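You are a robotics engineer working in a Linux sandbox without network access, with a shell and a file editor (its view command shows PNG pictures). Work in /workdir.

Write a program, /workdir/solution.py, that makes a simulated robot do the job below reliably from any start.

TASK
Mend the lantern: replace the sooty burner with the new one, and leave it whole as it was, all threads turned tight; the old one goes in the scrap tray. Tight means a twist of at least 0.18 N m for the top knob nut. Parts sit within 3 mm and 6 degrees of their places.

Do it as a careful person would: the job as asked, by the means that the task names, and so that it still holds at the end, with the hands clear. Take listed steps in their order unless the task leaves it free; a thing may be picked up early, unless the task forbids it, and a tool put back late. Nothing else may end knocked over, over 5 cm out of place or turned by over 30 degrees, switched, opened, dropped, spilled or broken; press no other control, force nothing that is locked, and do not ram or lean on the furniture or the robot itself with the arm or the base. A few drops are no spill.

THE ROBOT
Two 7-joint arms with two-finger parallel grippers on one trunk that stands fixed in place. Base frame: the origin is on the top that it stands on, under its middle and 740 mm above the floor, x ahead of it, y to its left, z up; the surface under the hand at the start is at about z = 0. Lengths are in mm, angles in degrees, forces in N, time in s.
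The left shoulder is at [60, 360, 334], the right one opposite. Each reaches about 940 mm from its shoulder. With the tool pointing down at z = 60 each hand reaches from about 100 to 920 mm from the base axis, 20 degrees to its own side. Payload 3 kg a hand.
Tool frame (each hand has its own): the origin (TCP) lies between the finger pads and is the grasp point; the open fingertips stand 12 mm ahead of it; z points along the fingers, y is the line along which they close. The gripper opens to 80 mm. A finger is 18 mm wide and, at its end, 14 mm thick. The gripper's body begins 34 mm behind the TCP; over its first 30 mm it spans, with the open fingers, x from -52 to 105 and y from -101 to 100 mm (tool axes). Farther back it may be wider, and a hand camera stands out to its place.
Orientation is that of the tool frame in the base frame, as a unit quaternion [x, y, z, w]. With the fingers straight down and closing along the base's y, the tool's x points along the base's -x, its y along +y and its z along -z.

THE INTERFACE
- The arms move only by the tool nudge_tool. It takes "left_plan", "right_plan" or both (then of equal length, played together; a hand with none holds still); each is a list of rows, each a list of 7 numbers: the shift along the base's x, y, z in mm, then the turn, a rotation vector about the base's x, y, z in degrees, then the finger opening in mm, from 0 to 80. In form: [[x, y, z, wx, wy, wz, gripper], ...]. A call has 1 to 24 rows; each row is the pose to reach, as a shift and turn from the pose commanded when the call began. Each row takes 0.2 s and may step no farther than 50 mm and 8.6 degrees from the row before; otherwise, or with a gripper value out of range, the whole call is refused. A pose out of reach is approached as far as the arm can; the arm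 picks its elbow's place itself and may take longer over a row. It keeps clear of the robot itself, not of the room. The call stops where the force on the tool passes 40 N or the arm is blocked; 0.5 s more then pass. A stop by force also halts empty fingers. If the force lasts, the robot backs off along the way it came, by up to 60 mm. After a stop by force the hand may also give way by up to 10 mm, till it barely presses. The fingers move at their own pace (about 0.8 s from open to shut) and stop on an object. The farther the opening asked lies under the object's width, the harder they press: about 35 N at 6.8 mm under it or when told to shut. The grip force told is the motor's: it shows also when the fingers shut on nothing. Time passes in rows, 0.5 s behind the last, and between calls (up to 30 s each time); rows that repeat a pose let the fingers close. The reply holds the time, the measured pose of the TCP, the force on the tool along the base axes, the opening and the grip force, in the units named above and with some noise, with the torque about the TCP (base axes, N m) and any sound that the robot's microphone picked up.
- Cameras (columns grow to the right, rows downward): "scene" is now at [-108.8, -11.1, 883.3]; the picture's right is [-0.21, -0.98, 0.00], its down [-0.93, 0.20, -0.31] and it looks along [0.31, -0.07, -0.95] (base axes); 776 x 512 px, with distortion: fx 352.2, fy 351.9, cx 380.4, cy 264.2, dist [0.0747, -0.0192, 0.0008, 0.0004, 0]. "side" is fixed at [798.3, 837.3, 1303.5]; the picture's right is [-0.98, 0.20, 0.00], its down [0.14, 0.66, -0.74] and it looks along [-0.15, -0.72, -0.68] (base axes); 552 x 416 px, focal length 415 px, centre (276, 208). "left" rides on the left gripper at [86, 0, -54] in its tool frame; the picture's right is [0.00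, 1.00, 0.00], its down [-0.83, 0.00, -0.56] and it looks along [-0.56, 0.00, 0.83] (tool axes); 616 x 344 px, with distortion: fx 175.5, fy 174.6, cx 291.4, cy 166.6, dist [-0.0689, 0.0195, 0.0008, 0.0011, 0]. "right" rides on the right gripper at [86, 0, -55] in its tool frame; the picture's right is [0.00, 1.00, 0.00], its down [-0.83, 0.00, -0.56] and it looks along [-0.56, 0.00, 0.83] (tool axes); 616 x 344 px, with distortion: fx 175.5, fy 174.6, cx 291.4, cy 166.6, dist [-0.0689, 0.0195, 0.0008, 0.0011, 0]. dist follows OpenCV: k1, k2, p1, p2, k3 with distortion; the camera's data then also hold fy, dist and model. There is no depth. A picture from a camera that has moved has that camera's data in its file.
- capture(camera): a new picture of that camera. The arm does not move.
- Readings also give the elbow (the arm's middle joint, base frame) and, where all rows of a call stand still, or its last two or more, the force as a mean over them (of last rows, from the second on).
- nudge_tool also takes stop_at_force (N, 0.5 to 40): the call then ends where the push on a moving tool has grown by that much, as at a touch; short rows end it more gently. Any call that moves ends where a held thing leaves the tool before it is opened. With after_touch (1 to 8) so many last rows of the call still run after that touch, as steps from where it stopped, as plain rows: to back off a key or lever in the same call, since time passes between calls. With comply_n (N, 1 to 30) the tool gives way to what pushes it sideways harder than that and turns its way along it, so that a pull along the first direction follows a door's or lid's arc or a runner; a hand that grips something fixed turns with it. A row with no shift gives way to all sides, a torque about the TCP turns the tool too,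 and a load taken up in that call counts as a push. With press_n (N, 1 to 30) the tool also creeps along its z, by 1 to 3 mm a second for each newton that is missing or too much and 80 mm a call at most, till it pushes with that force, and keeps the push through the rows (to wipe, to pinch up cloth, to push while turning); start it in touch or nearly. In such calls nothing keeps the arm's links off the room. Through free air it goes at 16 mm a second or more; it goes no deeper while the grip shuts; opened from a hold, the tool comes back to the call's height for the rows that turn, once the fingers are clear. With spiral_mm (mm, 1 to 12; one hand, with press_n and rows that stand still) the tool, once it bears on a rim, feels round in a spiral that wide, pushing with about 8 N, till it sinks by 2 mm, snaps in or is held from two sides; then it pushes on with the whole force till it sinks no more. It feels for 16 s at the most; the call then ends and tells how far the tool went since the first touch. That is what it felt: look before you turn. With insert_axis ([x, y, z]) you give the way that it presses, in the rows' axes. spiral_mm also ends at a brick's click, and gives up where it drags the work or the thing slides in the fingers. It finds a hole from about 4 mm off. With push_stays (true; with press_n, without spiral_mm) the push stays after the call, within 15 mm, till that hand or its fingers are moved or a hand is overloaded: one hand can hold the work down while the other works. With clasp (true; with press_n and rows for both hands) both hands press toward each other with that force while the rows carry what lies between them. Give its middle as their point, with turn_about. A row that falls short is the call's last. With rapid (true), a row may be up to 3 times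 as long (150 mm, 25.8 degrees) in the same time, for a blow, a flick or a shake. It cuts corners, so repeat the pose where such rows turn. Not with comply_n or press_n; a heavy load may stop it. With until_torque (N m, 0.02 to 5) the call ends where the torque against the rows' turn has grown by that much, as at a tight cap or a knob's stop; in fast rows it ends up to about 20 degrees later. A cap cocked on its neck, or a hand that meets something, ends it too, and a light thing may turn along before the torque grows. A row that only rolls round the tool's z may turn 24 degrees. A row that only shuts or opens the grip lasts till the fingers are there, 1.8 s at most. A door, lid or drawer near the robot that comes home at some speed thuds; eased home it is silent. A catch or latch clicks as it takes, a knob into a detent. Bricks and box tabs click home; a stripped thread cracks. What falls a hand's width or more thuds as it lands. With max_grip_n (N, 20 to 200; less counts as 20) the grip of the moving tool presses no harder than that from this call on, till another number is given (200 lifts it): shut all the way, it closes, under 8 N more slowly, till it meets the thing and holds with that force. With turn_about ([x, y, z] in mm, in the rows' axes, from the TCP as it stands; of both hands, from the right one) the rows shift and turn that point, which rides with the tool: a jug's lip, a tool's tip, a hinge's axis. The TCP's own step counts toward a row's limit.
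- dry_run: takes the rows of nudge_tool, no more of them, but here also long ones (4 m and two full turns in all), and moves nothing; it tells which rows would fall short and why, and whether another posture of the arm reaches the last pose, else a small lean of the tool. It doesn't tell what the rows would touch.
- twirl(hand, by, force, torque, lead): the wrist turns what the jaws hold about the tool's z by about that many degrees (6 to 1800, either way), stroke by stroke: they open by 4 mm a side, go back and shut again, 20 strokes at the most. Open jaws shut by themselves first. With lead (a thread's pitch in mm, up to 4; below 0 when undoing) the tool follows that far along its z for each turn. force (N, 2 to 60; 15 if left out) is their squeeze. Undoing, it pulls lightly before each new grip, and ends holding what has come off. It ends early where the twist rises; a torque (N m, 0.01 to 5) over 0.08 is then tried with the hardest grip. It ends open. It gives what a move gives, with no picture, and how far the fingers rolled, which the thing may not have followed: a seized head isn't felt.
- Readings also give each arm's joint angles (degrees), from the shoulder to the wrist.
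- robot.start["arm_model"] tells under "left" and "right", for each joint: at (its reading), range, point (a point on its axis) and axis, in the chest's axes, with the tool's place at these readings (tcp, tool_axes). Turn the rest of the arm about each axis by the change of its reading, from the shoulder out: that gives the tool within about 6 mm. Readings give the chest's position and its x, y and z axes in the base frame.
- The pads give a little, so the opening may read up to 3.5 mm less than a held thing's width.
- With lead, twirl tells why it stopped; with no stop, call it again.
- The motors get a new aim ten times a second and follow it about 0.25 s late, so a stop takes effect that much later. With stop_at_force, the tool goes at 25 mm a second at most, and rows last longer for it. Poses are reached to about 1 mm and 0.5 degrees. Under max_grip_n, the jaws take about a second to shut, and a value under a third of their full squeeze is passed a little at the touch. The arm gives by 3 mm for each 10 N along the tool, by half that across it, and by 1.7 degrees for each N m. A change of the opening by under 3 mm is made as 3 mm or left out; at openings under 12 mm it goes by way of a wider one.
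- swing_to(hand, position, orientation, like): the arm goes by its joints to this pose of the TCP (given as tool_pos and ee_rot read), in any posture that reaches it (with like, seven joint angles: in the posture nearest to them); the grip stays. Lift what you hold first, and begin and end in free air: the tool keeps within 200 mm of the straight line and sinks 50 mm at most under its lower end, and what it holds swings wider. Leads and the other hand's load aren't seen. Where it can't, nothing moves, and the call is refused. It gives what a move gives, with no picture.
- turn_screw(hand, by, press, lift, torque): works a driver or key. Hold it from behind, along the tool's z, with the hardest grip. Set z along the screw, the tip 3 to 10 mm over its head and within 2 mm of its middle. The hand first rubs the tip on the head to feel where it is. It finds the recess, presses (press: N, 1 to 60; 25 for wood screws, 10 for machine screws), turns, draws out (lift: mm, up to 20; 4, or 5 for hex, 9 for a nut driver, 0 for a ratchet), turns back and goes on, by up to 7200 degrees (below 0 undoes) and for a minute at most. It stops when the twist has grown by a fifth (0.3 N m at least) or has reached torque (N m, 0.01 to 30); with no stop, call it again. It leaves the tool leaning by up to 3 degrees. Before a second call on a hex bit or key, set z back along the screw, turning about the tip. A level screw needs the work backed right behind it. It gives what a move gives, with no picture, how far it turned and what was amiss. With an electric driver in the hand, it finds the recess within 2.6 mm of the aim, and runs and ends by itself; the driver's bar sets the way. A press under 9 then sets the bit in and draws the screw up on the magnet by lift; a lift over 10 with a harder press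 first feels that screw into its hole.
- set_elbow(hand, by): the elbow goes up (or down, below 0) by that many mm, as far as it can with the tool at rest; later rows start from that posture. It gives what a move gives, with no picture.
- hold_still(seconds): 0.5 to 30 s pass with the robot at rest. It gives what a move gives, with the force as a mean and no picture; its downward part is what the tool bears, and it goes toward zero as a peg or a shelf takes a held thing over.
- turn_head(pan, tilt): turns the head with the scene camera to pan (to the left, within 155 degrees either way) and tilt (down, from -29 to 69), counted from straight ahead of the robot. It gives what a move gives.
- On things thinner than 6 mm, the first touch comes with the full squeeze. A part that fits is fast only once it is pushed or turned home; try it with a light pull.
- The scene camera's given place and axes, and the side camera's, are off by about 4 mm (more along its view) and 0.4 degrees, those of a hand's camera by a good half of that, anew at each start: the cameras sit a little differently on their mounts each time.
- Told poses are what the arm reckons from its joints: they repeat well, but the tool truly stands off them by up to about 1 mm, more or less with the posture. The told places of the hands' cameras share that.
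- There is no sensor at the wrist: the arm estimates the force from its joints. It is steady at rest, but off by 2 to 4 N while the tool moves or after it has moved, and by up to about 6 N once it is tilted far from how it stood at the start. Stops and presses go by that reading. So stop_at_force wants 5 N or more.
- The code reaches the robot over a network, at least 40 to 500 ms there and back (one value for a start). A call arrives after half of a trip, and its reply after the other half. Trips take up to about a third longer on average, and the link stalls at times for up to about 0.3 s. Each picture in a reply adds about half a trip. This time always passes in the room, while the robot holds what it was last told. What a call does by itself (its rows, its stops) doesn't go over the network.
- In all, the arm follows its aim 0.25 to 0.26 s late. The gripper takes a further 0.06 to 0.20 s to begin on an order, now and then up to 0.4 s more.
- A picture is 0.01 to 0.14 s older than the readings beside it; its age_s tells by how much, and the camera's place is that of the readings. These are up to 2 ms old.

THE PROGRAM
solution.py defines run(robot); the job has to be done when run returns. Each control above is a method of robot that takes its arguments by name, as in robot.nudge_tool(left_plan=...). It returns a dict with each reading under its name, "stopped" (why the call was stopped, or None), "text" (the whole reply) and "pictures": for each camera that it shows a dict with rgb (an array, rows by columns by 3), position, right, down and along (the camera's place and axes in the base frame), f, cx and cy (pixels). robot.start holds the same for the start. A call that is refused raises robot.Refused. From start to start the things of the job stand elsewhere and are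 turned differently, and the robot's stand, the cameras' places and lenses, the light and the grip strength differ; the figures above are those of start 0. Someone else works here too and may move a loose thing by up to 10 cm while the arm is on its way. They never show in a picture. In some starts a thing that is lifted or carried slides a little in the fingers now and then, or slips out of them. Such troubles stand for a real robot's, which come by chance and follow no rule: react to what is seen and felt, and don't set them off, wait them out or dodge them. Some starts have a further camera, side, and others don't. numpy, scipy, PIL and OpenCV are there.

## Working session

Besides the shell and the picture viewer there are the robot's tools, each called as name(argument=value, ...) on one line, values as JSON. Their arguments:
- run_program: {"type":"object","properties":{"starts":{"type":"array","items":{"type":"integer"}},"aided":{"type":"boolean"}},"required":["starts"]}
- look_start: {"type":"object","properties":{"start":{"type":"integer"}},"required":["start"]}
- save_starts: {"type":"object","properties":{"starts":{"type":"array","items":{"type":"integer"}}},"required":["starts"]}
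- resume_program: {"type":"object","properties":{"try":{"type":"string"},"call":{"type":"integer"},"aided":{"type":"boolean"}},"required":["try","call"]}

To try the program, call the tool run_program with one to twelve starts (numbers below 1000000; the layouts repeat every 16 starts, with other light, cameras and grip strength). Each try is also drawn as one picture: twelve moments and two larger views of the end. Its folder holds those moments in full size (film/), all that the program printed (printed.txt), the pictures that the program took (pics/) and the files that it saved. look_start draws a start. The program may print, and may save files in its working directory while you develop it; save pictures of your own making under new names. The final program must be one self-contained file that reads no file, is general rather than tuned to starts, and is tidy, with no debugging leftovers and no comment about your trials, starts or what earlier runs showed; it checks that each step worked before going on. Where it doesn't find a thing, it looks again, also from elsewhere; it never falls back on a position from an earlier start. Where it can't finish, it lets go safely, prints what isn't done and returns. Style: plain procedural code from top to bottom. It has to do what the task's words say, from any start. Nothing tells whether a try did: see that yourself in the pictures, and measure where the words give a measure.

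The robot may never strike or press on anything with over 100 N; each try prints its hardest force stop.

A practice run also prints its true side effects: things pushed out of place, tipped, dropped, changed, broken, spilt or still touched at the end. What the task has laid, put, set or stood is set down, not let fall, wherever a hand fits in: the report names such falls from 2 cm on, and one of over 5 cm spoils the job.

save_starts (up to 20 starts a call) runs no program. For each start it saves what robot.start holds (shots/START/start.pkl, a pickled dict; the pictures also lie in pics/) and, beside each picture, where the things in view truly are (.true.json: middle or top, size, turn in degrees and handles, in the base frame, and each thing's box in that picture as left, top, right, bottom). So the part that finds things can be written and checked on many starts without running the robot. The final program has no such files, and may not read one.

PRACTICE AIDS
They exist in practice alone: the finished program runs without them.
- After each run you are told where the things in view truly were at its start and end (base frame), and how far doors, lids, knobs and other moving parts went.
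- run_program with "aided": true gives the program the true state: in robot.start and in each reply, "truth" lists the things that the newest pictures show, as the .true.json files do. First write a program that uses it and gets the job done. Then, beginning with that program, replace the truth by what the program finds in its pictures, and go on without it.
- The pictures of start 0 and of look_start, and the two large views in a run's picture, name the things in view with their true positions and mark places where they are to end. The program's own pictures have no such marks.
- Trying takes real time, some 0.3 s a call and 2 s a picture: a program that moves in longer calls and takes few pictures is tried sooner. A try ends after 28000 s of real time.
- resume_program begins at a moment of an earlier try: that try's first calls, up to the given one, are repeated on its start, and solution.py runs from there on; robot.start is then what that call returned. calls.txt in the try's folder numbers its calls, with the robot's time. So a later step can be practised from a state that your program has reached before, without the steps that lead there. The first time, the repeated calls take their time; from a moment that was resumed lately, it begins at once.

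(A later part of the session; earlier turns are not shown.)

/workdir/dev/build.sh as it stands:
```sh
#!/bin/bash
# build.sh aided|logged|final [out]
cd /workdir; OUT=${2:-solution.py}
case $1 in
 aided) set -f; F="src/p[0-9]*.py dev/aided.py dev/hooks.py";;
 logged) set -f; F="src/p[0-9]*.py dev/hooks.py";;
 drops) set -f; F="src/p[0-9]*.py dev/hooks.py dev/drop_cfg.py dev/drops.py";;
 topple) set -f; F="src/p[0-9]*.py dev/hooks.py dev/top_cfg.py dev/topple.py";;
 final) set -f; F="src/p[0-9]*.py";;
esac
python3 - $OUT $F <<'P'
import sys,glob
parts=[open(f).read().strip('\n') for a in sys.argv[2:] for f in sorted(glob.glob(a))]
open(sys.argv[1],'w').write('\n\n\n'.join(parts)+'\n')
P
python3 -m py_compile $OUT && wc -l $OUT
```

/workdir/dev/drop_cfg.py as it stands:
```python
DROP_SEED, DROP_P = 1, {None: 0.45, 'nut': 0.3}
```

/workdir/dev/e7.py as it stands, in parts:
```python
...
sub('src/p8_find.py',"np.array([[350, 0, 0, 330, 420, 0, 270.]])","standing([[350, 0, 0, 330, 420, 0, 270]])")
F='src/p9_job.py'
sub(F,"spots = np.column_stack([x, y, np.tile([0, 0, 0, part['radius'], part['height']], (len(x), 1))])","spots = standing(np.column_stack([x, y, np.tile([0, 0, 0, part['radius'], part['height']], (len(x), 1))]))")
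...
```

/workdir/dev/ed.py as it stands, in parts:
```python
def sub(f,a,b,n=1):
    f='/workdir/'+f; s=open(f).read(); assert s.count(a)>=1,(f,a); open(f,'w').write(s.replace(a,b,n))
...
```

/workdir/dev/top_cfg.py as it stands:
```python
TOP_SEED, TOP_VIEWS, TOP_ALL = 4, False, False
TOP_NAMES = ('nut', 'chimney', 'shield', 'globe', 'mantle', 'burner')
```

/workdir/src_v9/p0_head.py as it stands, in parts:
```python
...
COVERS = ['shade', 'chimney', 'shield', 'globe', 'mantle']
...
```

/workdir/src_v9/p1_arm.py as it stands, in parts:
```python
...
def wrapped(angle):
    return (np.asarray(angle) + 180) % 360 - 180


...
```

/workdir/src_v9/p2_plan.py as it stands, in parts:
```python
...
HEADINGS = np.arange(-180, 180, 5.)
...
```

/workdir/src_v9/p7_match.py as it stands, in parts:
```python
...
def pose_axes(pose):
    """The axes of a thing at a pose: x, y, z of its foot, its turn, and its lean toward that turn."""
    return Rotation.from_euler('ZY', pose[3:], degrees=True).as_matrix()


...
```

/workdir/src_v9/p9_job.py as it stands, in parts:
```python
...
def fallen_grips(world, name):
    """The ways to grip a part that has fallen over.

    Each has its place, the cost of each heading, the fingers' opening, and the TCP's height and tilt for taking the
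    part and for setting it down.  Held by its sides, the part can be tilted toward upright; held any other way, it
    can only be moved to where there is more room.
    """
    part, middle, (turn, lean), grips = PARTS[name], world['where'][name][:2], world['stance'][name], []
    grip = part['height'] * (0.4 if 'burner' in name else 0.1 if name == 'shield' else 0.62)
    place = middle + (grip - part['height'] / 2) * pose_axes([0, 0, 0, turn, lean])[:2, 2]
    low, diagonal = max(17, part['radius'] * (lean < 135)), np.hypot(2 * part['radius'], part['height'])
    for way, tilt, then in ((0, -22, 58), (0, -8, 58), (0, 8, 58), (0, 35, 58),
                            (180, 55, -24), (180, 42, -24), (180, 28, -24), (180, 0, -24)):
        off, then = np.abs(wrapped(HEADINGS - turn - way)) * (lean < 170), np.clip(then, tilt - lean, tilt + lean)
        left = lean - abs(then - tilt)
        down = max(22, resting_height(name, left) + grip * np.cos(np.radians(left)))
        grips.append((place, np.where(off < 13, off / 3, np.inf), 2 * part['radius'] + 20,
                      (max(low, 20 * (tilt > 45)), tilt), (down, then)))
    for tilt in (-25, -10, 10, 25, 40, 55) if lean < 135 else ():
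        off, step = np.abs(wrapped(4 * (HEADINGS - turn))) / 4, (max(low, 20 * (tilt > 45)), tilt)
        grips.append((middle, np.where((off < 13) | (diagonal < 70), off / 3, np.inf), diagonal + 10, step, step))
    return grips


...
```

```bash
cd /workdir/dev; cat > e1.py <<'E'
from ed import *
f='src/p9_job.py'
sub(f,"""    for tilt in (-25, -10, 10, 25, 40, 55) if lean < 135 else ():
        off, step = np.abs(wrapped(4 * (HEADINGS - turn))) / 4, (max(low, 20 * (tilt > 45)), tilt)
        grips.append((middle, np.where((off < 13) | (diagonal < 70), off / 3, np.inf), diagonal + 10, step, step))
""","""    for way in (0, 90, 180, 270) if lean < 135 else ():
        off, wall = np.abs(wrapped(HEADINGS - turn - way)), (part['radius'] - 4) * (name in COVERS and way % 180 > 0)
        place = middle - wall * pose_axes([0, 0, 0, turn + way, 90])[:2, 2]
        for tilt in (-25, -10, 10, 30, 50):
            step = max(low, 20 * (tilt > 45)), tilt
            grips.append((place, np.where(off < (13 if name in COVERS else 46), off / 3, np.inf), diagonal + 10,
                          step, step))
""")
sub(f,"""    can only be moved to where there is more room.
""","""    can only be moved to where there is more room.  The ends of a hollow part are gripped at its wall.
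""")
E
python3 e1.py; cd ..; cat src/p1_arm.py src/p2_plan.py
```

```text
# ---------------------------------------------------------------- the arms

SIDE = {'left': 1, 'right': -1}
OTHER = {'left': 'right', 'right': 'left'}
LOWEST = np.array([-164, -99, -164, 6, -164, -33, -209.])
HIGHEST = np.array([164, 99, 164, 174, 164, 179, 119.])
# The joints and the TCP of the upright right arm, from its shoulder.
POINTS = np.array([[0, 0, 0], [0, 0, 0], [0, 0, 316], [82.5, 0, 316], [0, 0, 700], [0, 0, 700],
                   [-88, 0, 807], [-88, 0, 907.]])
# Its shape as capsules: link, the two ends, radius.  Link 8 is the hand, counted from the TCP.
CAPSULES = [
    (0, (0, 0, -290), (0, 0, -200), 62), (0, (-90, 0, -285), (-45, 0, -285), 62),
    (1, (0, 0, -170), (0, -20, -90), 60), (1, (0, -40, -50), (0, -75, 0), 58),
    (2, (0, 75, 0), (0, -20, 0), 58), (2, (0, 45, 45), (0, 20, 90), 58), (2, (0, 10, 140), (0, 0, 190), 58),
    (3, (10, 10, 250), (82, 60, 316), 55), (4, (82, 0, 316), (82, -60, 316), 53),
    (4, (45, -35, 350), (10, -10, 385), 55), (5, (0, 0, 440), (0, 10, 490), 57),
    (5, (0, 55, 530), (0, 92, 655), 38), (5, (0, 82, 700), (0, 40, 700), 50),
    (6, (0, -5, 700), (-45, 0, 695), 47), (6, (-88, 0, 665), (-88, 0, 735), 46),
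    (7, (-88, 0, 775), (-88, 0, 775), 46), (8, (0, -75, -124), (0, 75, -124), 22),
    (8, (0, -72, -72), (0, 72, -72), 32), (8, (0, -82, -52), (0, 82, -52), 20),
    (8, (-38, -40, -58), (-38, 40, -58), 17), (8, (45, 0, -88), (45, 0, -88), 14),
    (8, (89, 0, -66), (89, 0, -66), 23)]
FINGER = np.array([[0, 7, 2, 11], [0, 13, -14, 12], [0, 20, -28, 13.]])
SWIVELS = np.array([1, 18, -18, 36, -36, 54, -54, 72, -72, 90, -90.])
# Resting postures that keep the shoulder housings and the forearms away from the work.
REST = {'left': np.array([-80, -4, 98, 42, 0, 40, -20.]), 'right': np.array([-112, 12, 107, 48, 0, 42, -20.])}


def capsule_balls(a, b, radius):
    a, b = np.array(a, float), np.array(b, float)
    count = 1 + int(np.ceil(np.linalg.norm(b - a) / (1.2 * radius)))
    return np.column_stack([np.linspace(a, b, count), np.full(count, radius)])


BALL_LINK = np.concatenate([[c[0]] * len(capsule_balls(*c[1:])) for c in CAPSULES])
BALLS = np.vstack([capsule_balls(*c[1:]) for c in CAPSULES])
# The head's mast with its foot and bracket, and the space behind it, which the arms stay out of.
MAST = np.vstack([capsule_balls((-5, 0, 100), (-145, 0, 850), 22), capsule_balls((0, 0, 0), (0, 0, 45), 52),
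                  capsule_balls((-90, 0, 90), (58, 0, 90), 27), capsule_balls((-150, 0, 100), (-290, 0, 850), 60)])
COLUMNS = np.vstack([capsule_balls((60, y, 50), (60, y, 334), 75) for y in (360, -360)])


def wrapped(angle):
    return (np.asarray(angle) + 180) % 360 - 180


def tool_axes(pose):
    """The tool's x, y and z axes as the columns of a matrix."""
    heading, tilt = np.radians(pose[..., 3]), np.radians(pose[..., 4])
    ch, sh, ct, st = np.cos(heading), np.sin(heading), np.cos(tilt), np.sin(tilt)
    return np.stack([np.stack([ch * ct, sh, ch * st], -1), np.stack([sh * ct, -ch, sh * st], -1),
                     np.stack([st, 0 * st, -ct], -1)], -2)


def link_frames(hand, q):
    """For n postures: the axes (n, 9, 3, 3) and origins (n, 9, 3) of the base, the links and the TCP."""
    axes = np.tile(np.eye(3), (len(q), 9, 1, 1))
    origins = np.tile([60., 360 * SIDE[hand], 334], (len(q), 9, 1))
    for i in range(8):
        axes[:, i + 1] = axes[:, i]
        origins[:, i + 1] = origins[:, i] + axes[:, i] @ (POINTS[i] - POINTS[max(i - 1, 0)])
        if i < 7:
            angle = np.radians(q[:, i:i + 1]) * (1 if i % 2 else -SIDE[hand])
            a, b = (2, 0) if i % 2 else (0, 1)
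            axes[:, i + 1, :, a] = np.cos(angle) * axes[:, i, :, a] + np.sin(angle) * axes[:, i, :, b]
            axes[:, i + 1, :, b] = np.cos(angle) * axes[:, i, :, b] - np.sin(angle) * axes[:, i, :, a]
    return axes, origins


def arm_balls(hand, q, gap=80):
    """Balls that cover the arm: centres (n, b, 3), radii and links."""
    axes, origins = link_frames(hand, q)
    finger = FINGER + [0, gap / 2, 0, 0]
    balls = np.vstack([BALLS, finger, finger * [1, -1, 1, 1]])
    link = np.concatenate([BALL_LINK, [8] * 6])
    local = (balls[:, :3] - np.vstack([POINTS[:1], POINTS[:7], POINTS[:1]])[link]) * [1, -SIDE[hand], 1]
    centres = [origins[:, k, None] + local[link == k] @ axes[:, k].transpose(0, 2, 1) for k in range(9)]
    return np.concatenate(centres, 1), balls[:, 3], link


def track(hand, q, poses, rounds=2):
    """Move the postures to the poses by the least joint motion, as the arm does.

    Also gives a slack that is small where the arm falls short or comes near a singular posture.
    """
    goal = tool_axes(poses)
    for _ in range(rounds):
        axes, origins = link_frames(hand, q)
        spin = np.stack([axes[:, i + 1, :, 1] if i % 2 else -SIDE[hand] * axes[:, i + 1, :, 2] for i in range(7)], 1)
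        jacobian = np.concatenate([np.cross(spin, origins[:, 8:] - origins[:, 1:8]), 300 * spin], 2)
        error = np.hstack([poses[:, :3] - origins[:, 8], 150 * np.cross(axes[:, 8], goal, axis=1).sum(2)])
        square = jacobian.transpose(0, 2, 1) @ jacobian + 30 * np.eye(6)
        step = np.degrees(jacobian @ np.linalg.solve(square, error[..., None]))[..., 0]
        q = q + step * np.minimum(1, 20 / (np.abs(step).max(1, keepdims=True) + 1e-9))
    return q, np.minimum(60 - 20 * np.abs(error).max(1), np.sqrt(np.linalg.eigvalsh(square)[:, 0]) - 55)


def postures(hand, poses):
    """For each pose a posture for each swivel of the elbow, in one stack (poses x swivels, 7)."""
    poses = np.repeat(poses, len(SWIVELS), 0)
    goal, signs = tool_axes(poses), np.array([-SIDE[hand], 1, -SIDE[hand]])
    wrist = poses[:, :3] - 207 * goal[:, :, 2] - [60, 360 * SIDE[hand], 334]
    way = wrist / np.linalg.norm(wrist, axis=1, keepdims=True)
    span = np.clip(np.linalg.norm(wrist, axis=1) - 50, 230, 690)
    bend = np.degrees(np.arccos((span ** 2 - 326.6 ** 2 - 392.8 ** 2) / (2 * 326.6 * 392.8)))
    slope = np.degrees(np.arccos((span ** 2 + 326.6 ** 2 - 392.8 ** 2) / (2 * 326.6 * span)))
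    upper = np.column_stack([np.arctan2(way[:, 1], way[:, 0]), np.radians(75.4 - slope) - np.arcsin(way[:, 2])])
    swivel = Rotation.from_rotvec(way * np.resize(SWIVELS, len(poses))[:, None], degrees=True)
    shoulder = (swivel * Rotation.from_euler('ZY', upper)).as_euler('ZYZ', degrees=True) * signs
    mirrored = wrapped(shoulder * [1, -1, 1] + [180, 0, 180])
    nearer = np.abs(mirrored).sum(1, keepdims=True) < np.abs(shoulder).sum(1, keepdims=True)
    q = np.column_stack([np.where(nearer, mirrored, shoulder), bend + 26.8, np.zeros((len(poses), 3))])
    remaining = link_frames(hand, q)[0][:, 4].transpose(0, 2, 1) @ goal
    q[:, 4:] = Rotation.from_matrix(remaining).as_euler('ZYZ', degrees=True) * signs
    middle = (LOWEST + HIGHEST) / 2
    return wrapped(track(hand, q, poses, 12)[0] - middle) + middle


def distances(a, b):
    """Between all points of a (..., i, 3) and of b (..., j, 3)."""
    square = (a ** 2).sum(-1)[..., None] + (b ** 2).sum(-1)[..., None, :] - 2 * a @ np.swapaxes(b, -1, -2)
    return np.sqrt(np.maximum(square, 0))


def corner_distance(a, b):
    """From the quadrant in which a and b are both below zero; negative inside."""
    return np.sqrt(np.maximum(a, 0) ** 2 + np.maximum(b, 0) ** 2) + np.minimum(np.maximum(a, b), 0)


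def block_distances(points, blocks):
    """From points to upright blocks with round corners: x, y, turn, half length, half width, radius, top."""
    x, y, turn, length, width, radius, top = np.asarray(blocks, np.float32).reshape(-1, 7).T
    points = points.astype(np.float32)
    dx, dy, c, s = points[..., :1] - x, points[..., 1:2] - y, np.cos(np.radians(turn)), np.sin(np.radians(turn))
    beside = corner_distance(np.abs(dx * c + dy * s) - length, np.abs(dy * c - dx * s) - width) - radius
    return corner_distance(beside, points[..., 2:] - top)


def slack(world, hand, q, gap=80, load=None):
    """How much room each posture has beyond the safety margins.

    load is the radius of a held part and how far it hangs under the TCP.
    """
    centres, radii, link = arm_balls(hand, q, gap)
    outer, inner, in_hand = link >= 3, link <= 2, link == 8
    tcp = link_frames(hand, q)[1][:, 8]
    other, other_radii, _ = arm_balls(OTHER[hand], world['joints'][OTHER[hand]][None])
    fixed = np.vstack([np.column_stack([other[0], other_radii + 24]), MAST + [0, 0, 0, 18]]).astype(np.float32)
    room = [(distances(centres[:, outer].astype(np.float32), fixed[:, :3]) - fixed[:, 3]).min(2) - radii[outer],
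            (distances(centres[:, link >= 6], centres[:, inner]) - radii[inner]).min(2) - radii[link >= 6] - 24,
            np.minimum(q - LOWEST, HIGHEST - q) - 5]
    blocks = np.vstack(list(world['blocks'].values()))
    handled = np.hypot(tcp[:, :1] - blocks[:, 0], tcp[:, 1:2] - blocks[:, 1]) < 12
    apart = block_distances(centres[:, outer], blocks) - (radii + np.where(in_hand, 5, 14))[outer, None]
    room.append(np.where(handled[:, None] & in_hand[outer, None], 99, apart).min(2))
    arm = outer & ~in_hand
    room.append(centres[:, arm, 2] - radii[arm] - 14)
    room += [780 - np.abs(centres[:, outer, 1]) - radii[outer], centres[:, outer, 0] - radii[outer] + 330]
    if load:
        grown = blocks + [0, 0, 0, 0, 0, load[0], 0]
        room.append(np.where(handled, 99, block_distances(tcp - [0, 0, load[1]], grown) - 5))
        room.append(distances(tcp - [0, 0, load[1] / 2], fixed[:, :3]) - fixed[:, 3] - load[0] + 8)
    return np.hstack(room).min(1)


def between(a, b, mm=45, degrees=7.5):
    """The poses from a (left out) to b in even steps; a and b may be stacks of poses."""
    change = np.abs(b - a)
    steps = max(np.linalg.norm(change[..., :3], axis=-1).max() / mm,
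                np.linalg.norm(change[..., 3:], axis=-1).max() / degrees, 1)
    return np.linspace(a, b, int(np.ceil(steps)) + 1)[1:]


def follow(world, hand, q, paths, gap=80, load=None):
    """Play n paths (n, k, 5) from the postures q: the last postures and the least slack on the way."""
    q, least = q.copy(), np.full(len(q), 99.)
    for k in range(1, paths.shape[1]):
        alive = np.flatnonzero(least > -12)
        if len(alive) == 0 or np.allclose(paths[alive, k - 1], paths[alive, k]):
            continue
        for poses in between(paths[alive, k - 1], paths[alive, k], 45, 12):
            keep = least[alive] > -12
            now = alive[keep]
            if len(now):
                moved, ease = track(hand, q[now], poses[keep], 3)
                smooth = 2 * (32 - np.abs(moved - q[now]).max(1))
                least[now] = np.minimum.reduce([least[now], ease, smooth, slack(world, hand, moved, gap, load)])
                q[now] = moved
    return q, least


# ---------------------------------------------------------------- planning

AMPLE, SCANT = 6, -5
LOW_HEIGHT, TRAVEL_HEIGHT, SWING_HEIGHT = 125, 245, 330
HEADINGS = np.arange(-180, 180, 5.)


def at_height(poses, z):
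    poses = np.array(poses, float)
    poses[..., 2] = z
    return poses


def visits(x, y, steps, headings=HEADINGS):
    """A chain of poses for each place and heading (n, k, 5); a step is (distance back, z, tilt)."""
    back, z, tilt = np.array(steps, float).T
    x, y, headings = (np.reshape(values, (-1, 1)) for values in (x, y, headings))
    x, y = x - back * np.cos(np.radians(headings)), y - back * np.sin(np.radians(headings))
    return np.stack(np.broadcast_arrays(x, y, z, headings, tilt), -1)


def promising(world, hand, chains, costs, gap):
    """The chains, with their costs, that leave room for the hand and the wrist at their lowest pose."""
    poses = chains[:, chains[0, :, 2].argmin()] if len(chains) else np.zeros((0, 5))
    axes, finger = tool_axes(poses), FINGER + [0, gap / 2, 0, 0]
    balls = np.vstack([BALLS[BALL_LINK == 8], finger, finger * [1, -1, 1, 1], [[0, 0, -132, 55], [0, 0, -200, 55]]])
    centres = poses[:, None, :3] + balls[:, :3] @ axes.transpose(0, 2, 1)
    blocks = np.vstack(list(world['blocks'].values()))
    handled = np.hypot(poses[:, :1] - blocks[:, 0], poses[:, 1:2] - blocks[:, 1]) < 12
    apart = np.where(handled[:, None], 99, block_distances(centres, blocks)).min(2)
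    body = np.vstack([MAST + [0, 0, 0, 13], COLUMNS])
    room = (np.minimum(apart, (distances(centres, body[:, :3]) - body[:, 3]).min(2)) - balls[:, 3] - 5).min(1)
    reach = np.linalg.norm(centres[:, -1] - [60, 360 * SIDE[hand], 334], axis=1)
    keep = (room > SCANT) & (reach > 170) & (reach < 790)
    return chains[keep], (costs + np.maximum(2 * AMPLE - room, 0) / 2 + np.maximum(300 - reach, 0) / 40)[keep]


def straight_ways(world, hand, chains, costs, gap, load):
    """Ways up, across and through a chain that keep the arm's posture: (score, slack, path), best first."""
    start, q, found = world['pose'][hand], world['joints'][hand][None], []
    chains = chains.copy()
    turns = wrapped(chains[:, 0, 3] - start[3])
    chains[..., 3] += (start[3] + turns - chains[:, 0, 3])[:, None]
    costs = costs + np.abs(turns) / 40
    for level, extra in ((max(TRAVEL_HEIGHT, 215 + (load[1] if load else 0)), 0), (380, 2)):
        up = at_height(start, max(level, start[2]))
        risen = q
        for pose in between(start, up):
            risen = track(hand, risen, pose[None], 3)[0]
        if extra and slack(world, hand, risen, gap, load)[0] < 0:
            break
        for batch in np.split(np.argsort(costs)[:1400], [12, 90, 300, 700]):
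            if len(batch) == 0 or (found and found[0][0] >= 1.5 * AMPLE - costs[batch[0]] - extra):
                break
            above = at_height(chains[batch, :1], np.maximum(level, chains[batch, :1, 2]))
            paths = np.concatenate([np.broadcast_to(up, above.shape), above, chains[batch]], 1)
            least = follow(world, hand, np.tile(risen, (len(batch), 1)), paths, gap, load)[1]
            found += [(min(room, 2 * AMPLE) - cost - extra, room, path)
                      for room, cost, path in zip(least, costs[batch], paths) if room > SCANT]
            found.sort(key=lambda way: -way[0])
    return found


def swing_slack(world, hand, q, gap, load):
    """The slack of postures that a swing passes, where the TCP has to stay high."""
    heights = link_frames(hand, np.vstack([world['joints'][hand], q]))[1][:, 8, 2]
    return np.minimum(slack(world, hand, q, gap, load), (heights[1:] - min(270, heights[0] - 25)) / 2)


def shun(world, hand, q):
    """The price of postures near those at which the robot has refused to go on."""
    return 10 * (distances(q, np.reshape(world['refused'][hand], (-1, 7))) < 30).sum(1)


def joint_way(world, hand, goals, prices, gap, load):
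    """The postures on the cheapest clear way in joint space to one of the goals; none if there is no way."""
    dice, ends = world['dice'], np.vstack([world['joints'][hand], goals, REST[hand]])
    vias = ends[0] + (ends[dice.integers(len(ends), size=900)] - ends[0]) * dice.uniform(size=(900, 1))
    vias += dice.normal(0, [32, 28, 32, 28, 20, 20, 20], vias.shape)
    nodes = np.vstack([ends, vias[swing_slack(world, hand, vias, gap, load) > 4 * AMPLE][:120]])
    weights, checked = distances(nodes, nodes) / 70 + 1, set()
    for _ in range(500):
        totals, before = dijkstra(weights, indices=0, return_predecessors=True)
        way = [1 + np.argmin(totals[1:1 + len(goals)] + prices)]
        while way[0] > 0:
            way.insert(0, before[way[0]])
        if way[0] < 0:
            break
        if checked >= set(zip(way, way[1:])):
            return nodes[way[1:]]
        for i, j in set(zip(way, way[1:])) - checked:
            q = np.linspace(nodes[i], nodes[j], 2 + int(np.abs(nodes[j] - nodes[i]).max() / 6))[1:]
            rooms = swing_slack(world, hand, q, gap, load)
            enough = min(2 * AMPLE, rooms[-1], slack(world, hand, nodes[i][None], gap, load)[0])
            if rooms.min() < min(0, enough - 2):
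                weights[i, j] = np.inf
            elif len(checked) < 200:
                weights[i, j] += max(enough - rooms.min(), 0) + shun(world, hand, q[len(q) // 2:]).max()
            checked.add((i, j))
    return []


def high_postures(world, hand, chains, costs, gap, load, tries=120):
    """Postures above the chains from which they can be played: postures, slack and chain numbers, best first."""
    numbers = np.argsort(costs + world['dice'].uniform(0, 2, len(costs)))[:tries]
    bottom = chains[0, :, 2].argmin()
    q = postures(hand, chains[numbers, bottom])
    numbers = np.repeat(numbers, len(SWIVELS))
    least = np.minimum(slack(world, hand, q, gap, load), track(hand, q, chains[numbers, bottom], 1)[1])
    keep = np.argsort(costs[numbers] - np.minimum(least, 3 * AMPLE))[:150]
    back = chains[numbers[keep], bottom::-1]
    back = np.concatenate([back, at_height(back[:, -1:], np.maximum(back[:, -1:, 2], SWING_HEIGHT))], 1)
    q, room = follow(world, hand, q[keep], back, gap, load)
    least, numbers = np.minimum(least[keep], room).clip(max=3 * AMPLE) - shun(world, hand, q), numbers[keep]
    best = np.argsort(costs[numbers] - least)[:40]
    best = best[least[best] > SCANT]
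    return q[best], least[best], numbers[best]
```

```bash
cd /workdir; cat src/p3_move.py src/p4_know.py
```

```text
# ---------------------------------------------------------------- moving


def note(world, reply):
    world['reply'] = reply
    for hand in SIDE:
        world['joints'][hand] = np.array(reply[hand + '_joint angles'], float)
    return reply


def tool(world, hand):
    """The measured place and axes of a tool."""
    reply = world['reply']
    return np.array(reply[hand + '_tool_pos'], float), Rotation.from_quat(reply[hand + '_ee_rot']).as_matrix()


def aim_here(world, hand):
    """Take the measured pose as the commanded one, as the robot does after a stop."""
    place, axes = world['aim'][hand] = tool(world, hand)
    heading, tilt = np.degrees(np.arctan2([axes[0, 1], axes[2, 0]], [-axes[1, 1], -axes[2, 2]]))
    world['pose'][hand] = np.array([*place, heading, tilt])


def aim_at(world, pose):
    """Note the pose that the working hand has been told."""
    world['pose'][world['hand']], world['aim'][world['hand']] = pose, (pose[:3], tool_axes(pose))


def nudge(world, rows, **options):
    plan = {world['hand'] + '_plan': np.array(rows, float).tolist()}
    return note(world, world['robot'].nudge_tool(**plan, **options))


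def rows_to(world, poses):
    """The rows that take the working hand through the poses."""
    place, axes = world['aim'][world['hand']]
    turns = Rotation.from_matrix(tool_axes(poses) @ axes.T).as_rotvec(degrees=True)
    for i in range(1, len(turns)):
        if np.linalg.norm(turns[i] - turns[i - 1]) > 180:
            turns[i] *= 1 - 360 / np.linalg.norm(turns[i])
    return np.column_stack([poses[:, :3] - place, turns, np.full(len(poses), world['gap'][world['hand']])])


def check_held(world):
    """Raise Dropped if the part that the hand should hold has left it."""
    name, hand, reply = world['held'], world['hand'], world['reply']
    if name and (reply[hand + '_finger_gap'] < world['gap'][hand] + 3 or 'left the tool' in reply['text']):
        world['held'] = None
        raise Dropped(name)


def is_level(world):
    """Whether the working hand is in a pose from which it can glide; a swing may leave it rolled or far up."""
    return np.abs(tool_axes(here(world)) - world['aim'][world['hand']][1]).max() < 0.06 and here(world)[2] < 700


def glide(world, path, mm=45, **options):
    """Move the working hand through the poses; gives False if it was stopped or held back.

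    Among the things on the table, and wherever there is little room, the hand goes down slowly and stops at a touch.
    """
    if not is_level(world):
        return False
    hand = world['hand']
    path = np.vstack([world['pose'][hand], path])
    path[1:, 3] += path[0, 3] + wrapped(path[1, 3] - path[0, 3]) - path[1, 3]
    legs = [between(a, b, mm) for a, b in zip(path, path[1:]) if not np.allclose(a, b, atol=0.05)]
    poses = np.vstack([np.vstack([leg, leg[-1:]]) for leg in legs])[:-1] if legs else path[-1:]
    low = min(path[:, 2].max() - 5, TRAVEL_HEIGHT - 5 if world['tight'] else LOW_HEIGHT)
    slow = np.logical_or.accumulate((poses[:, 2] < low) & (np.diff(poses[:, 2], prepend=path[0, 2]) < 0))
    while len(poses):
        later = (np.abs(poses[:24, 3:] - world['pose'][hand][3:]).sum(1) > 95) | (slow[:24] != slow[0])
        count = later.argmax() if later.any() else len(later)
        touch = {'stop_at_force': 12} if slow[0] else {}
        reply = nudge(world, rows_to(world, poses[:count]), **{**touch, **options})
        last, poses, slow = poses[count - 1], poses[count:], slow[count:]
        aim_at(world, last)
        stopped = reply['stopped'] or 'out of reach' in reply['text']
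        if stopped or np.linalg.norm(tool(world, hand)[0] - last[:3]) > 6:
            aim_here(world, hand)
            check_held(world)
            return False
    check_held(world)
    return True


def here(world, **changes):
    """The commanded pose of the working hand with some of x, y, z, heading and tilt changed."""
    pose = world['pose'][world['hand']].copy()
    for i, key in enumerate(('x', 'y', 'z', 'heading', 'tilt')):
        pose[i] = changes.get(key, pose[i])
    return pose


def set_gap(world, gap, **options):
    """Open or shut the fingers and give the opening that they reach."""
    world['gap'][world['hand']] = gap
    nudge(world, [[0, 0, 0, 0, 0, 0, gap]], **options)
    return world['reply'][world['hand'] + '_finger_gap']


def swing(world, hand, way):
    """Swing through the postures in stretches that are nearly straight; gives False if the robot refuses."""
    for goal in way:
        start = world['joints'][hand]
        for count in (1, 2, 3, 4):
            tcp = link_frames(hand, np.linspace(start, goal, 2 * count + 1))[1][:, 8]
            sag = np.minimum(tcp[:-1:2, 2], tcp[2::2, 2]) - tcp[1::2, 2]
            if np.linalg.norm(tcp[1::2] - (tcp[:-1:2] + tcp[2::2]) / 2, axis=1).max() < 130 and sag.max() < 25:
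                break
        for q in np.linspace(start, goal, count + 1)[1:]:
            axes, origins = link_frames(hand, q[None])
            try:
                reply = note(world, world['robot'].swing_to(
                    hand=hand, position=origins[0, 8].tolist(), like=q.tolist(),
                    orientation=Rotation.from_matrix(axes[0, 8]).as_quat().tolist()))
            except world['robot'].Refused:
                world['refused'][hand] += [q, (q + world['joints'][hand]) / 2]
                return False
            aim_here(world, hand)
            check_held(world)
            if reply['stopped'] or np.abs(world['joints'][hand] - q).max() > 25:
                return False
    return True


def open_gap(part):
    return min(80, part['width'] + 24)


def load_of(world):
    """The finger opening to allow for, and the radius and hang of the held part."""
    part = PARTS.get(world['held'])
    if part:
        return open_gap(part), (part['radius'], part['grip'])
    return world['gap'][world['hand']], None


def rise(world):
    """Bring the working hand up to where it may swing."""
    x, y, z, heading, tilt = here(world)
    if z < SWING_HEIGHT - 20:
        dx, dy, turn = (axis.ravel() for axis in np.meshgrid([0, 70, -70], [0, 70, -70], [0, 20, -20]))
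        chains = visits(x + dx, y + dy, [(0, SWING_HEIGHT, tilt)], heading + turn)
        ways = straight_ways(world, world['hand'], chains, np.hypot(dx, dy) / 40, *load_of(world))
        glide(world, ways[0][2] if ways and ways[0][1] > 0 else [here(world, z=max(z, TRAVEL_HEIGHT))])


def rest(world, hand):
    """Put an arm in its resting posture, well above the work."""
    world['hand'] = hand
    for _ in range(4):
        q = world['joints'][hand]
        if np.abs(q - REST[hand]).max() < 12:
            return
        rise(world)
        swing(world, hand, joint_way(world, hand, REST[hand][None], 0, *load_of(world)))
    raise Trouble('the %s arm found no way to its resting place' % hand)


def use(world, hand):
    if hand != world['hand']:
        rest(world, world['hand'])
        world['hand'] = hand


def reachable(world, path):
    """Ask the robot whether the arm would get through the path."""
    path = np.vstack([here(world), path])
    poses = np.vstack([between(a, b, 1000, 80) for a, b in zip(path, path[1:])])
    reply = world['robot'].dry_run(**{world['hand'] + '_plan': rows_to(world, poses[:24]).tolist()})
    return 'fall short' not in reply['text']


def alike(chains, pose):
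    """Which of the chains begin near the pose."""
    change = chains[:, 0] - pose
    return (np.abs(change[:, :3]).max(1) < 18) & (np.abs(wrapped(change[:, 3:])).max(1) < 18)


def visit(world, chains, costs=0):
    """Take the working hand to the first pose of the best of the chains; gives that chain.

    Once the hand has been held back, it feels its way down.
    """
    hand, (gap, load), needed, wary = world['hand'], load_of(world), AMPLE, any(world['doubt'].values())
    chains, costs = promising(world, hand, chains, costs, gap)
    for attempt in range(6 if len(chains) else 0):
        ways = straight_ways(world, hand, chains, costs, gap, load) if is_level(world) else []
        score, room = ways[0][:2] if ways else (-99, -99)
        if room < needed or score < AMPLE - 5 - costs.min():
            rooms, numbers = high_postures(world, hand, chains, costs, gap, load)[1:]
            better = len(rooms) and attempt < 2 and min(rooms[0], 2 * AMPLE) - costs[numbers[0]] > score + 5
        else:
            better = False
        way = None if better else next((way for way in ways[:4] if reachable(world, way[2])), None)
        if way:
            world['tight'], path = wary or way[1] < 0, way[2]
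            if glide(world, path[:3]):
                path[:, 3] += here(world)[3] - path[2, 3]
                return path[2:]
            glide(world, [here(world, z=max(here(world)[2], TRAVEL_HEIGHT))], 20)
            costs, wary = costs + 20 * alike(chains, path[2]), True
            continue
        if ways and not better and attempt:
            world['refused'][hand].append(world['joints'][hand])
            costs = costs + 10 * alike(chains, ways[0][2][2])
        rise(world)
        high, rooms, numbers = high_postures(world, hand, chains, costs, gap, load)
        if len(high):
            swing(world, hand, joint_way(world, hand, high, costs[numbers] - rooms, gap, load))
        needed = 0
    raise Blocked('the %s arm found no clear way' % hand)


def room_for(world, hand, chains, costs, gap):
    """How much room a hand has for the best few of the chains, with the other arm at rest."""
    chains, costs = promising(world, hand, chains, costs, gap)
    rooms = high_postures(dict(world, joints=REST), hand, chains, costs, gap, None)[1] if len(chains) else []
    return np.sort(np.append(rooms, [SCANT - 20] * 3))[-3:].mean()


def best_hand(world, gap, *errands):
    """The hand with the most room for all the errands (chains and costs), and that room.

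    The hand at work is kept if it has enough.
    """
    rooms = {}
    for hand in (world['hand'], OTHER[world['hand']]):
        room = min(room_for(world, hand, *errand, gap) for errand in errands)
        rooms[hand] = room - 3 * (hand != world['hand']) - world['doubt'][hand]
        if rooms[hand] >= AMPLE:
            break
    hand = max(rooms, key=rooms.get)
    return hand, rooms[hand]
# ---------------------------------------------------------------- where things are

# The feet of the mast and of the arms, as blocks.
FEET = np.array([[0, 0, 0, 35, 0, 55, 100], [20, 360, 0, 55, 35, 62, 140], [20, -360, 0, 55, 35, 62, 140]])


def pieces_of(world, name):
    """A thing as a list of names and heights.  The lantern's top part may have caught above its seat."""
    stack = world['stack'] if name == 'lantern' else []
    return [(name, 0)] + [(part, PARTS[part]['seat'] + world['raised'] * (part == stack[-1])) for part in stack]


def record(world, name, x, y, foot, turn=0, lean=0):
    """Note where a thing is, and the room that it takes.  A leaning part counts as upright about its middle."""
    world['where'][name], world['stance'][name] = np.array([x, y, foot], float), (turn, lean)
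    if name == 'lantern':
        blocks = [[x, y, 0, 0, 0, 56, 62], [x, y, 0, 0, 0, 36, 81], [x, y, 0, 0, 0, 8, ROD_TOP]]
        for part, seat in pieces_of(world, name)[1:]:
            record(world, part, x, y, seat)
    elif name == 'leaflet':
        k, across = np.arange(8), np.radians(turn + 90)
        near, far = 19 * k - 88, np.maximum(56, 97 - 19 * k)
        blocks = np.column_stack(np.broadcast_arrays(
            x + (near + far) / 2 * np.cos(across), y + (near + far) / 2 * np.sin(across), turn,
            210, (far - near) / 2, 6, 33.5 * (k + 1)))
    elif name == 'tray':
        blocks = [[x, y, turn, 68, 53, 2, 30]]
    elif name == 'stand':
        blocks = [[x, y, turn, 50, 50, 0, 13], [x, y, 0, 0, 0, 3, 21]]
    else:
        radius, half, slant = PARTS[name]['radius'], PARTS[name]['height'] / 2, abs(np.sin(np.radians(lean)))
        blocks = [[x, y, 0, 0, 0, np.hypot(radius, half * slant), foot + half + max(half, radius * slant)]]
    world['blocks'][name] = np.array(blocks, float)


def forget(world, name):
    """Note that a part has left its place."""
    world['blocks'].pop(name, None)
    world['stance'][name] = 0, 0
    if name in world['stack']:
        world['stack'].remove(name)
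        world['raised'] = 0


def put_on(world, name, raised=0):
    world['stack'].append(name)
    world['raised'] = raised
    record(world, 'lantern', *world['where']['lantern'])


def fallen(world, name):
    return world['stance'].get(name, (0, 0))[1] > 45


def scrapped(world):
    """Whether the old burner is known to lie in the tray."""
    if 'sooty burner' in [*world['stack'], *world['loose']] or 'sooty burner' not in world['blocks']:
        return False
    return block_distances(world['where']['sooty burner'] - [0, 0, 99], world['blocks']['tray'])[0] < 0


def note_room(world):
    """Keep the arms off what stands on the far side of the table, and off the wall at its left end."""
    wall = max(442, world['where'].get('tray', [0, 0])[1] + 215)
    world['blocks']['room'] = np.array([[750, -750, 0, 300, 500, 0, 115], [1000, 0, 0, 300, 900, 0, 200],
                                        [672, wall + 500, 0, 500, 500, 0, 2000.]])
```

```bash
cd /workdir; dev/build.sh aided dev/sol_mock.py; cd dev; OMP_NUM_THREADS=1 timeout 400 python3 mock.py 1 3 8 2>&1 | tail -4; cd ..; dev/build.sh logged
```

```text
2134 dev/sol_mock.py
3 t 845 calls 473 swings 44 rests 6 worst (-3, 'stand8:-3', 20) setbacks 0 twist 2200 cpu 43 [] 
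8 t 1079 calls 712 swings 25 rests 4 worst (-3, 'stand8:-3', 24) setbacks 0 twist 2208 cpu 43 [] 
2103 solution.py
```

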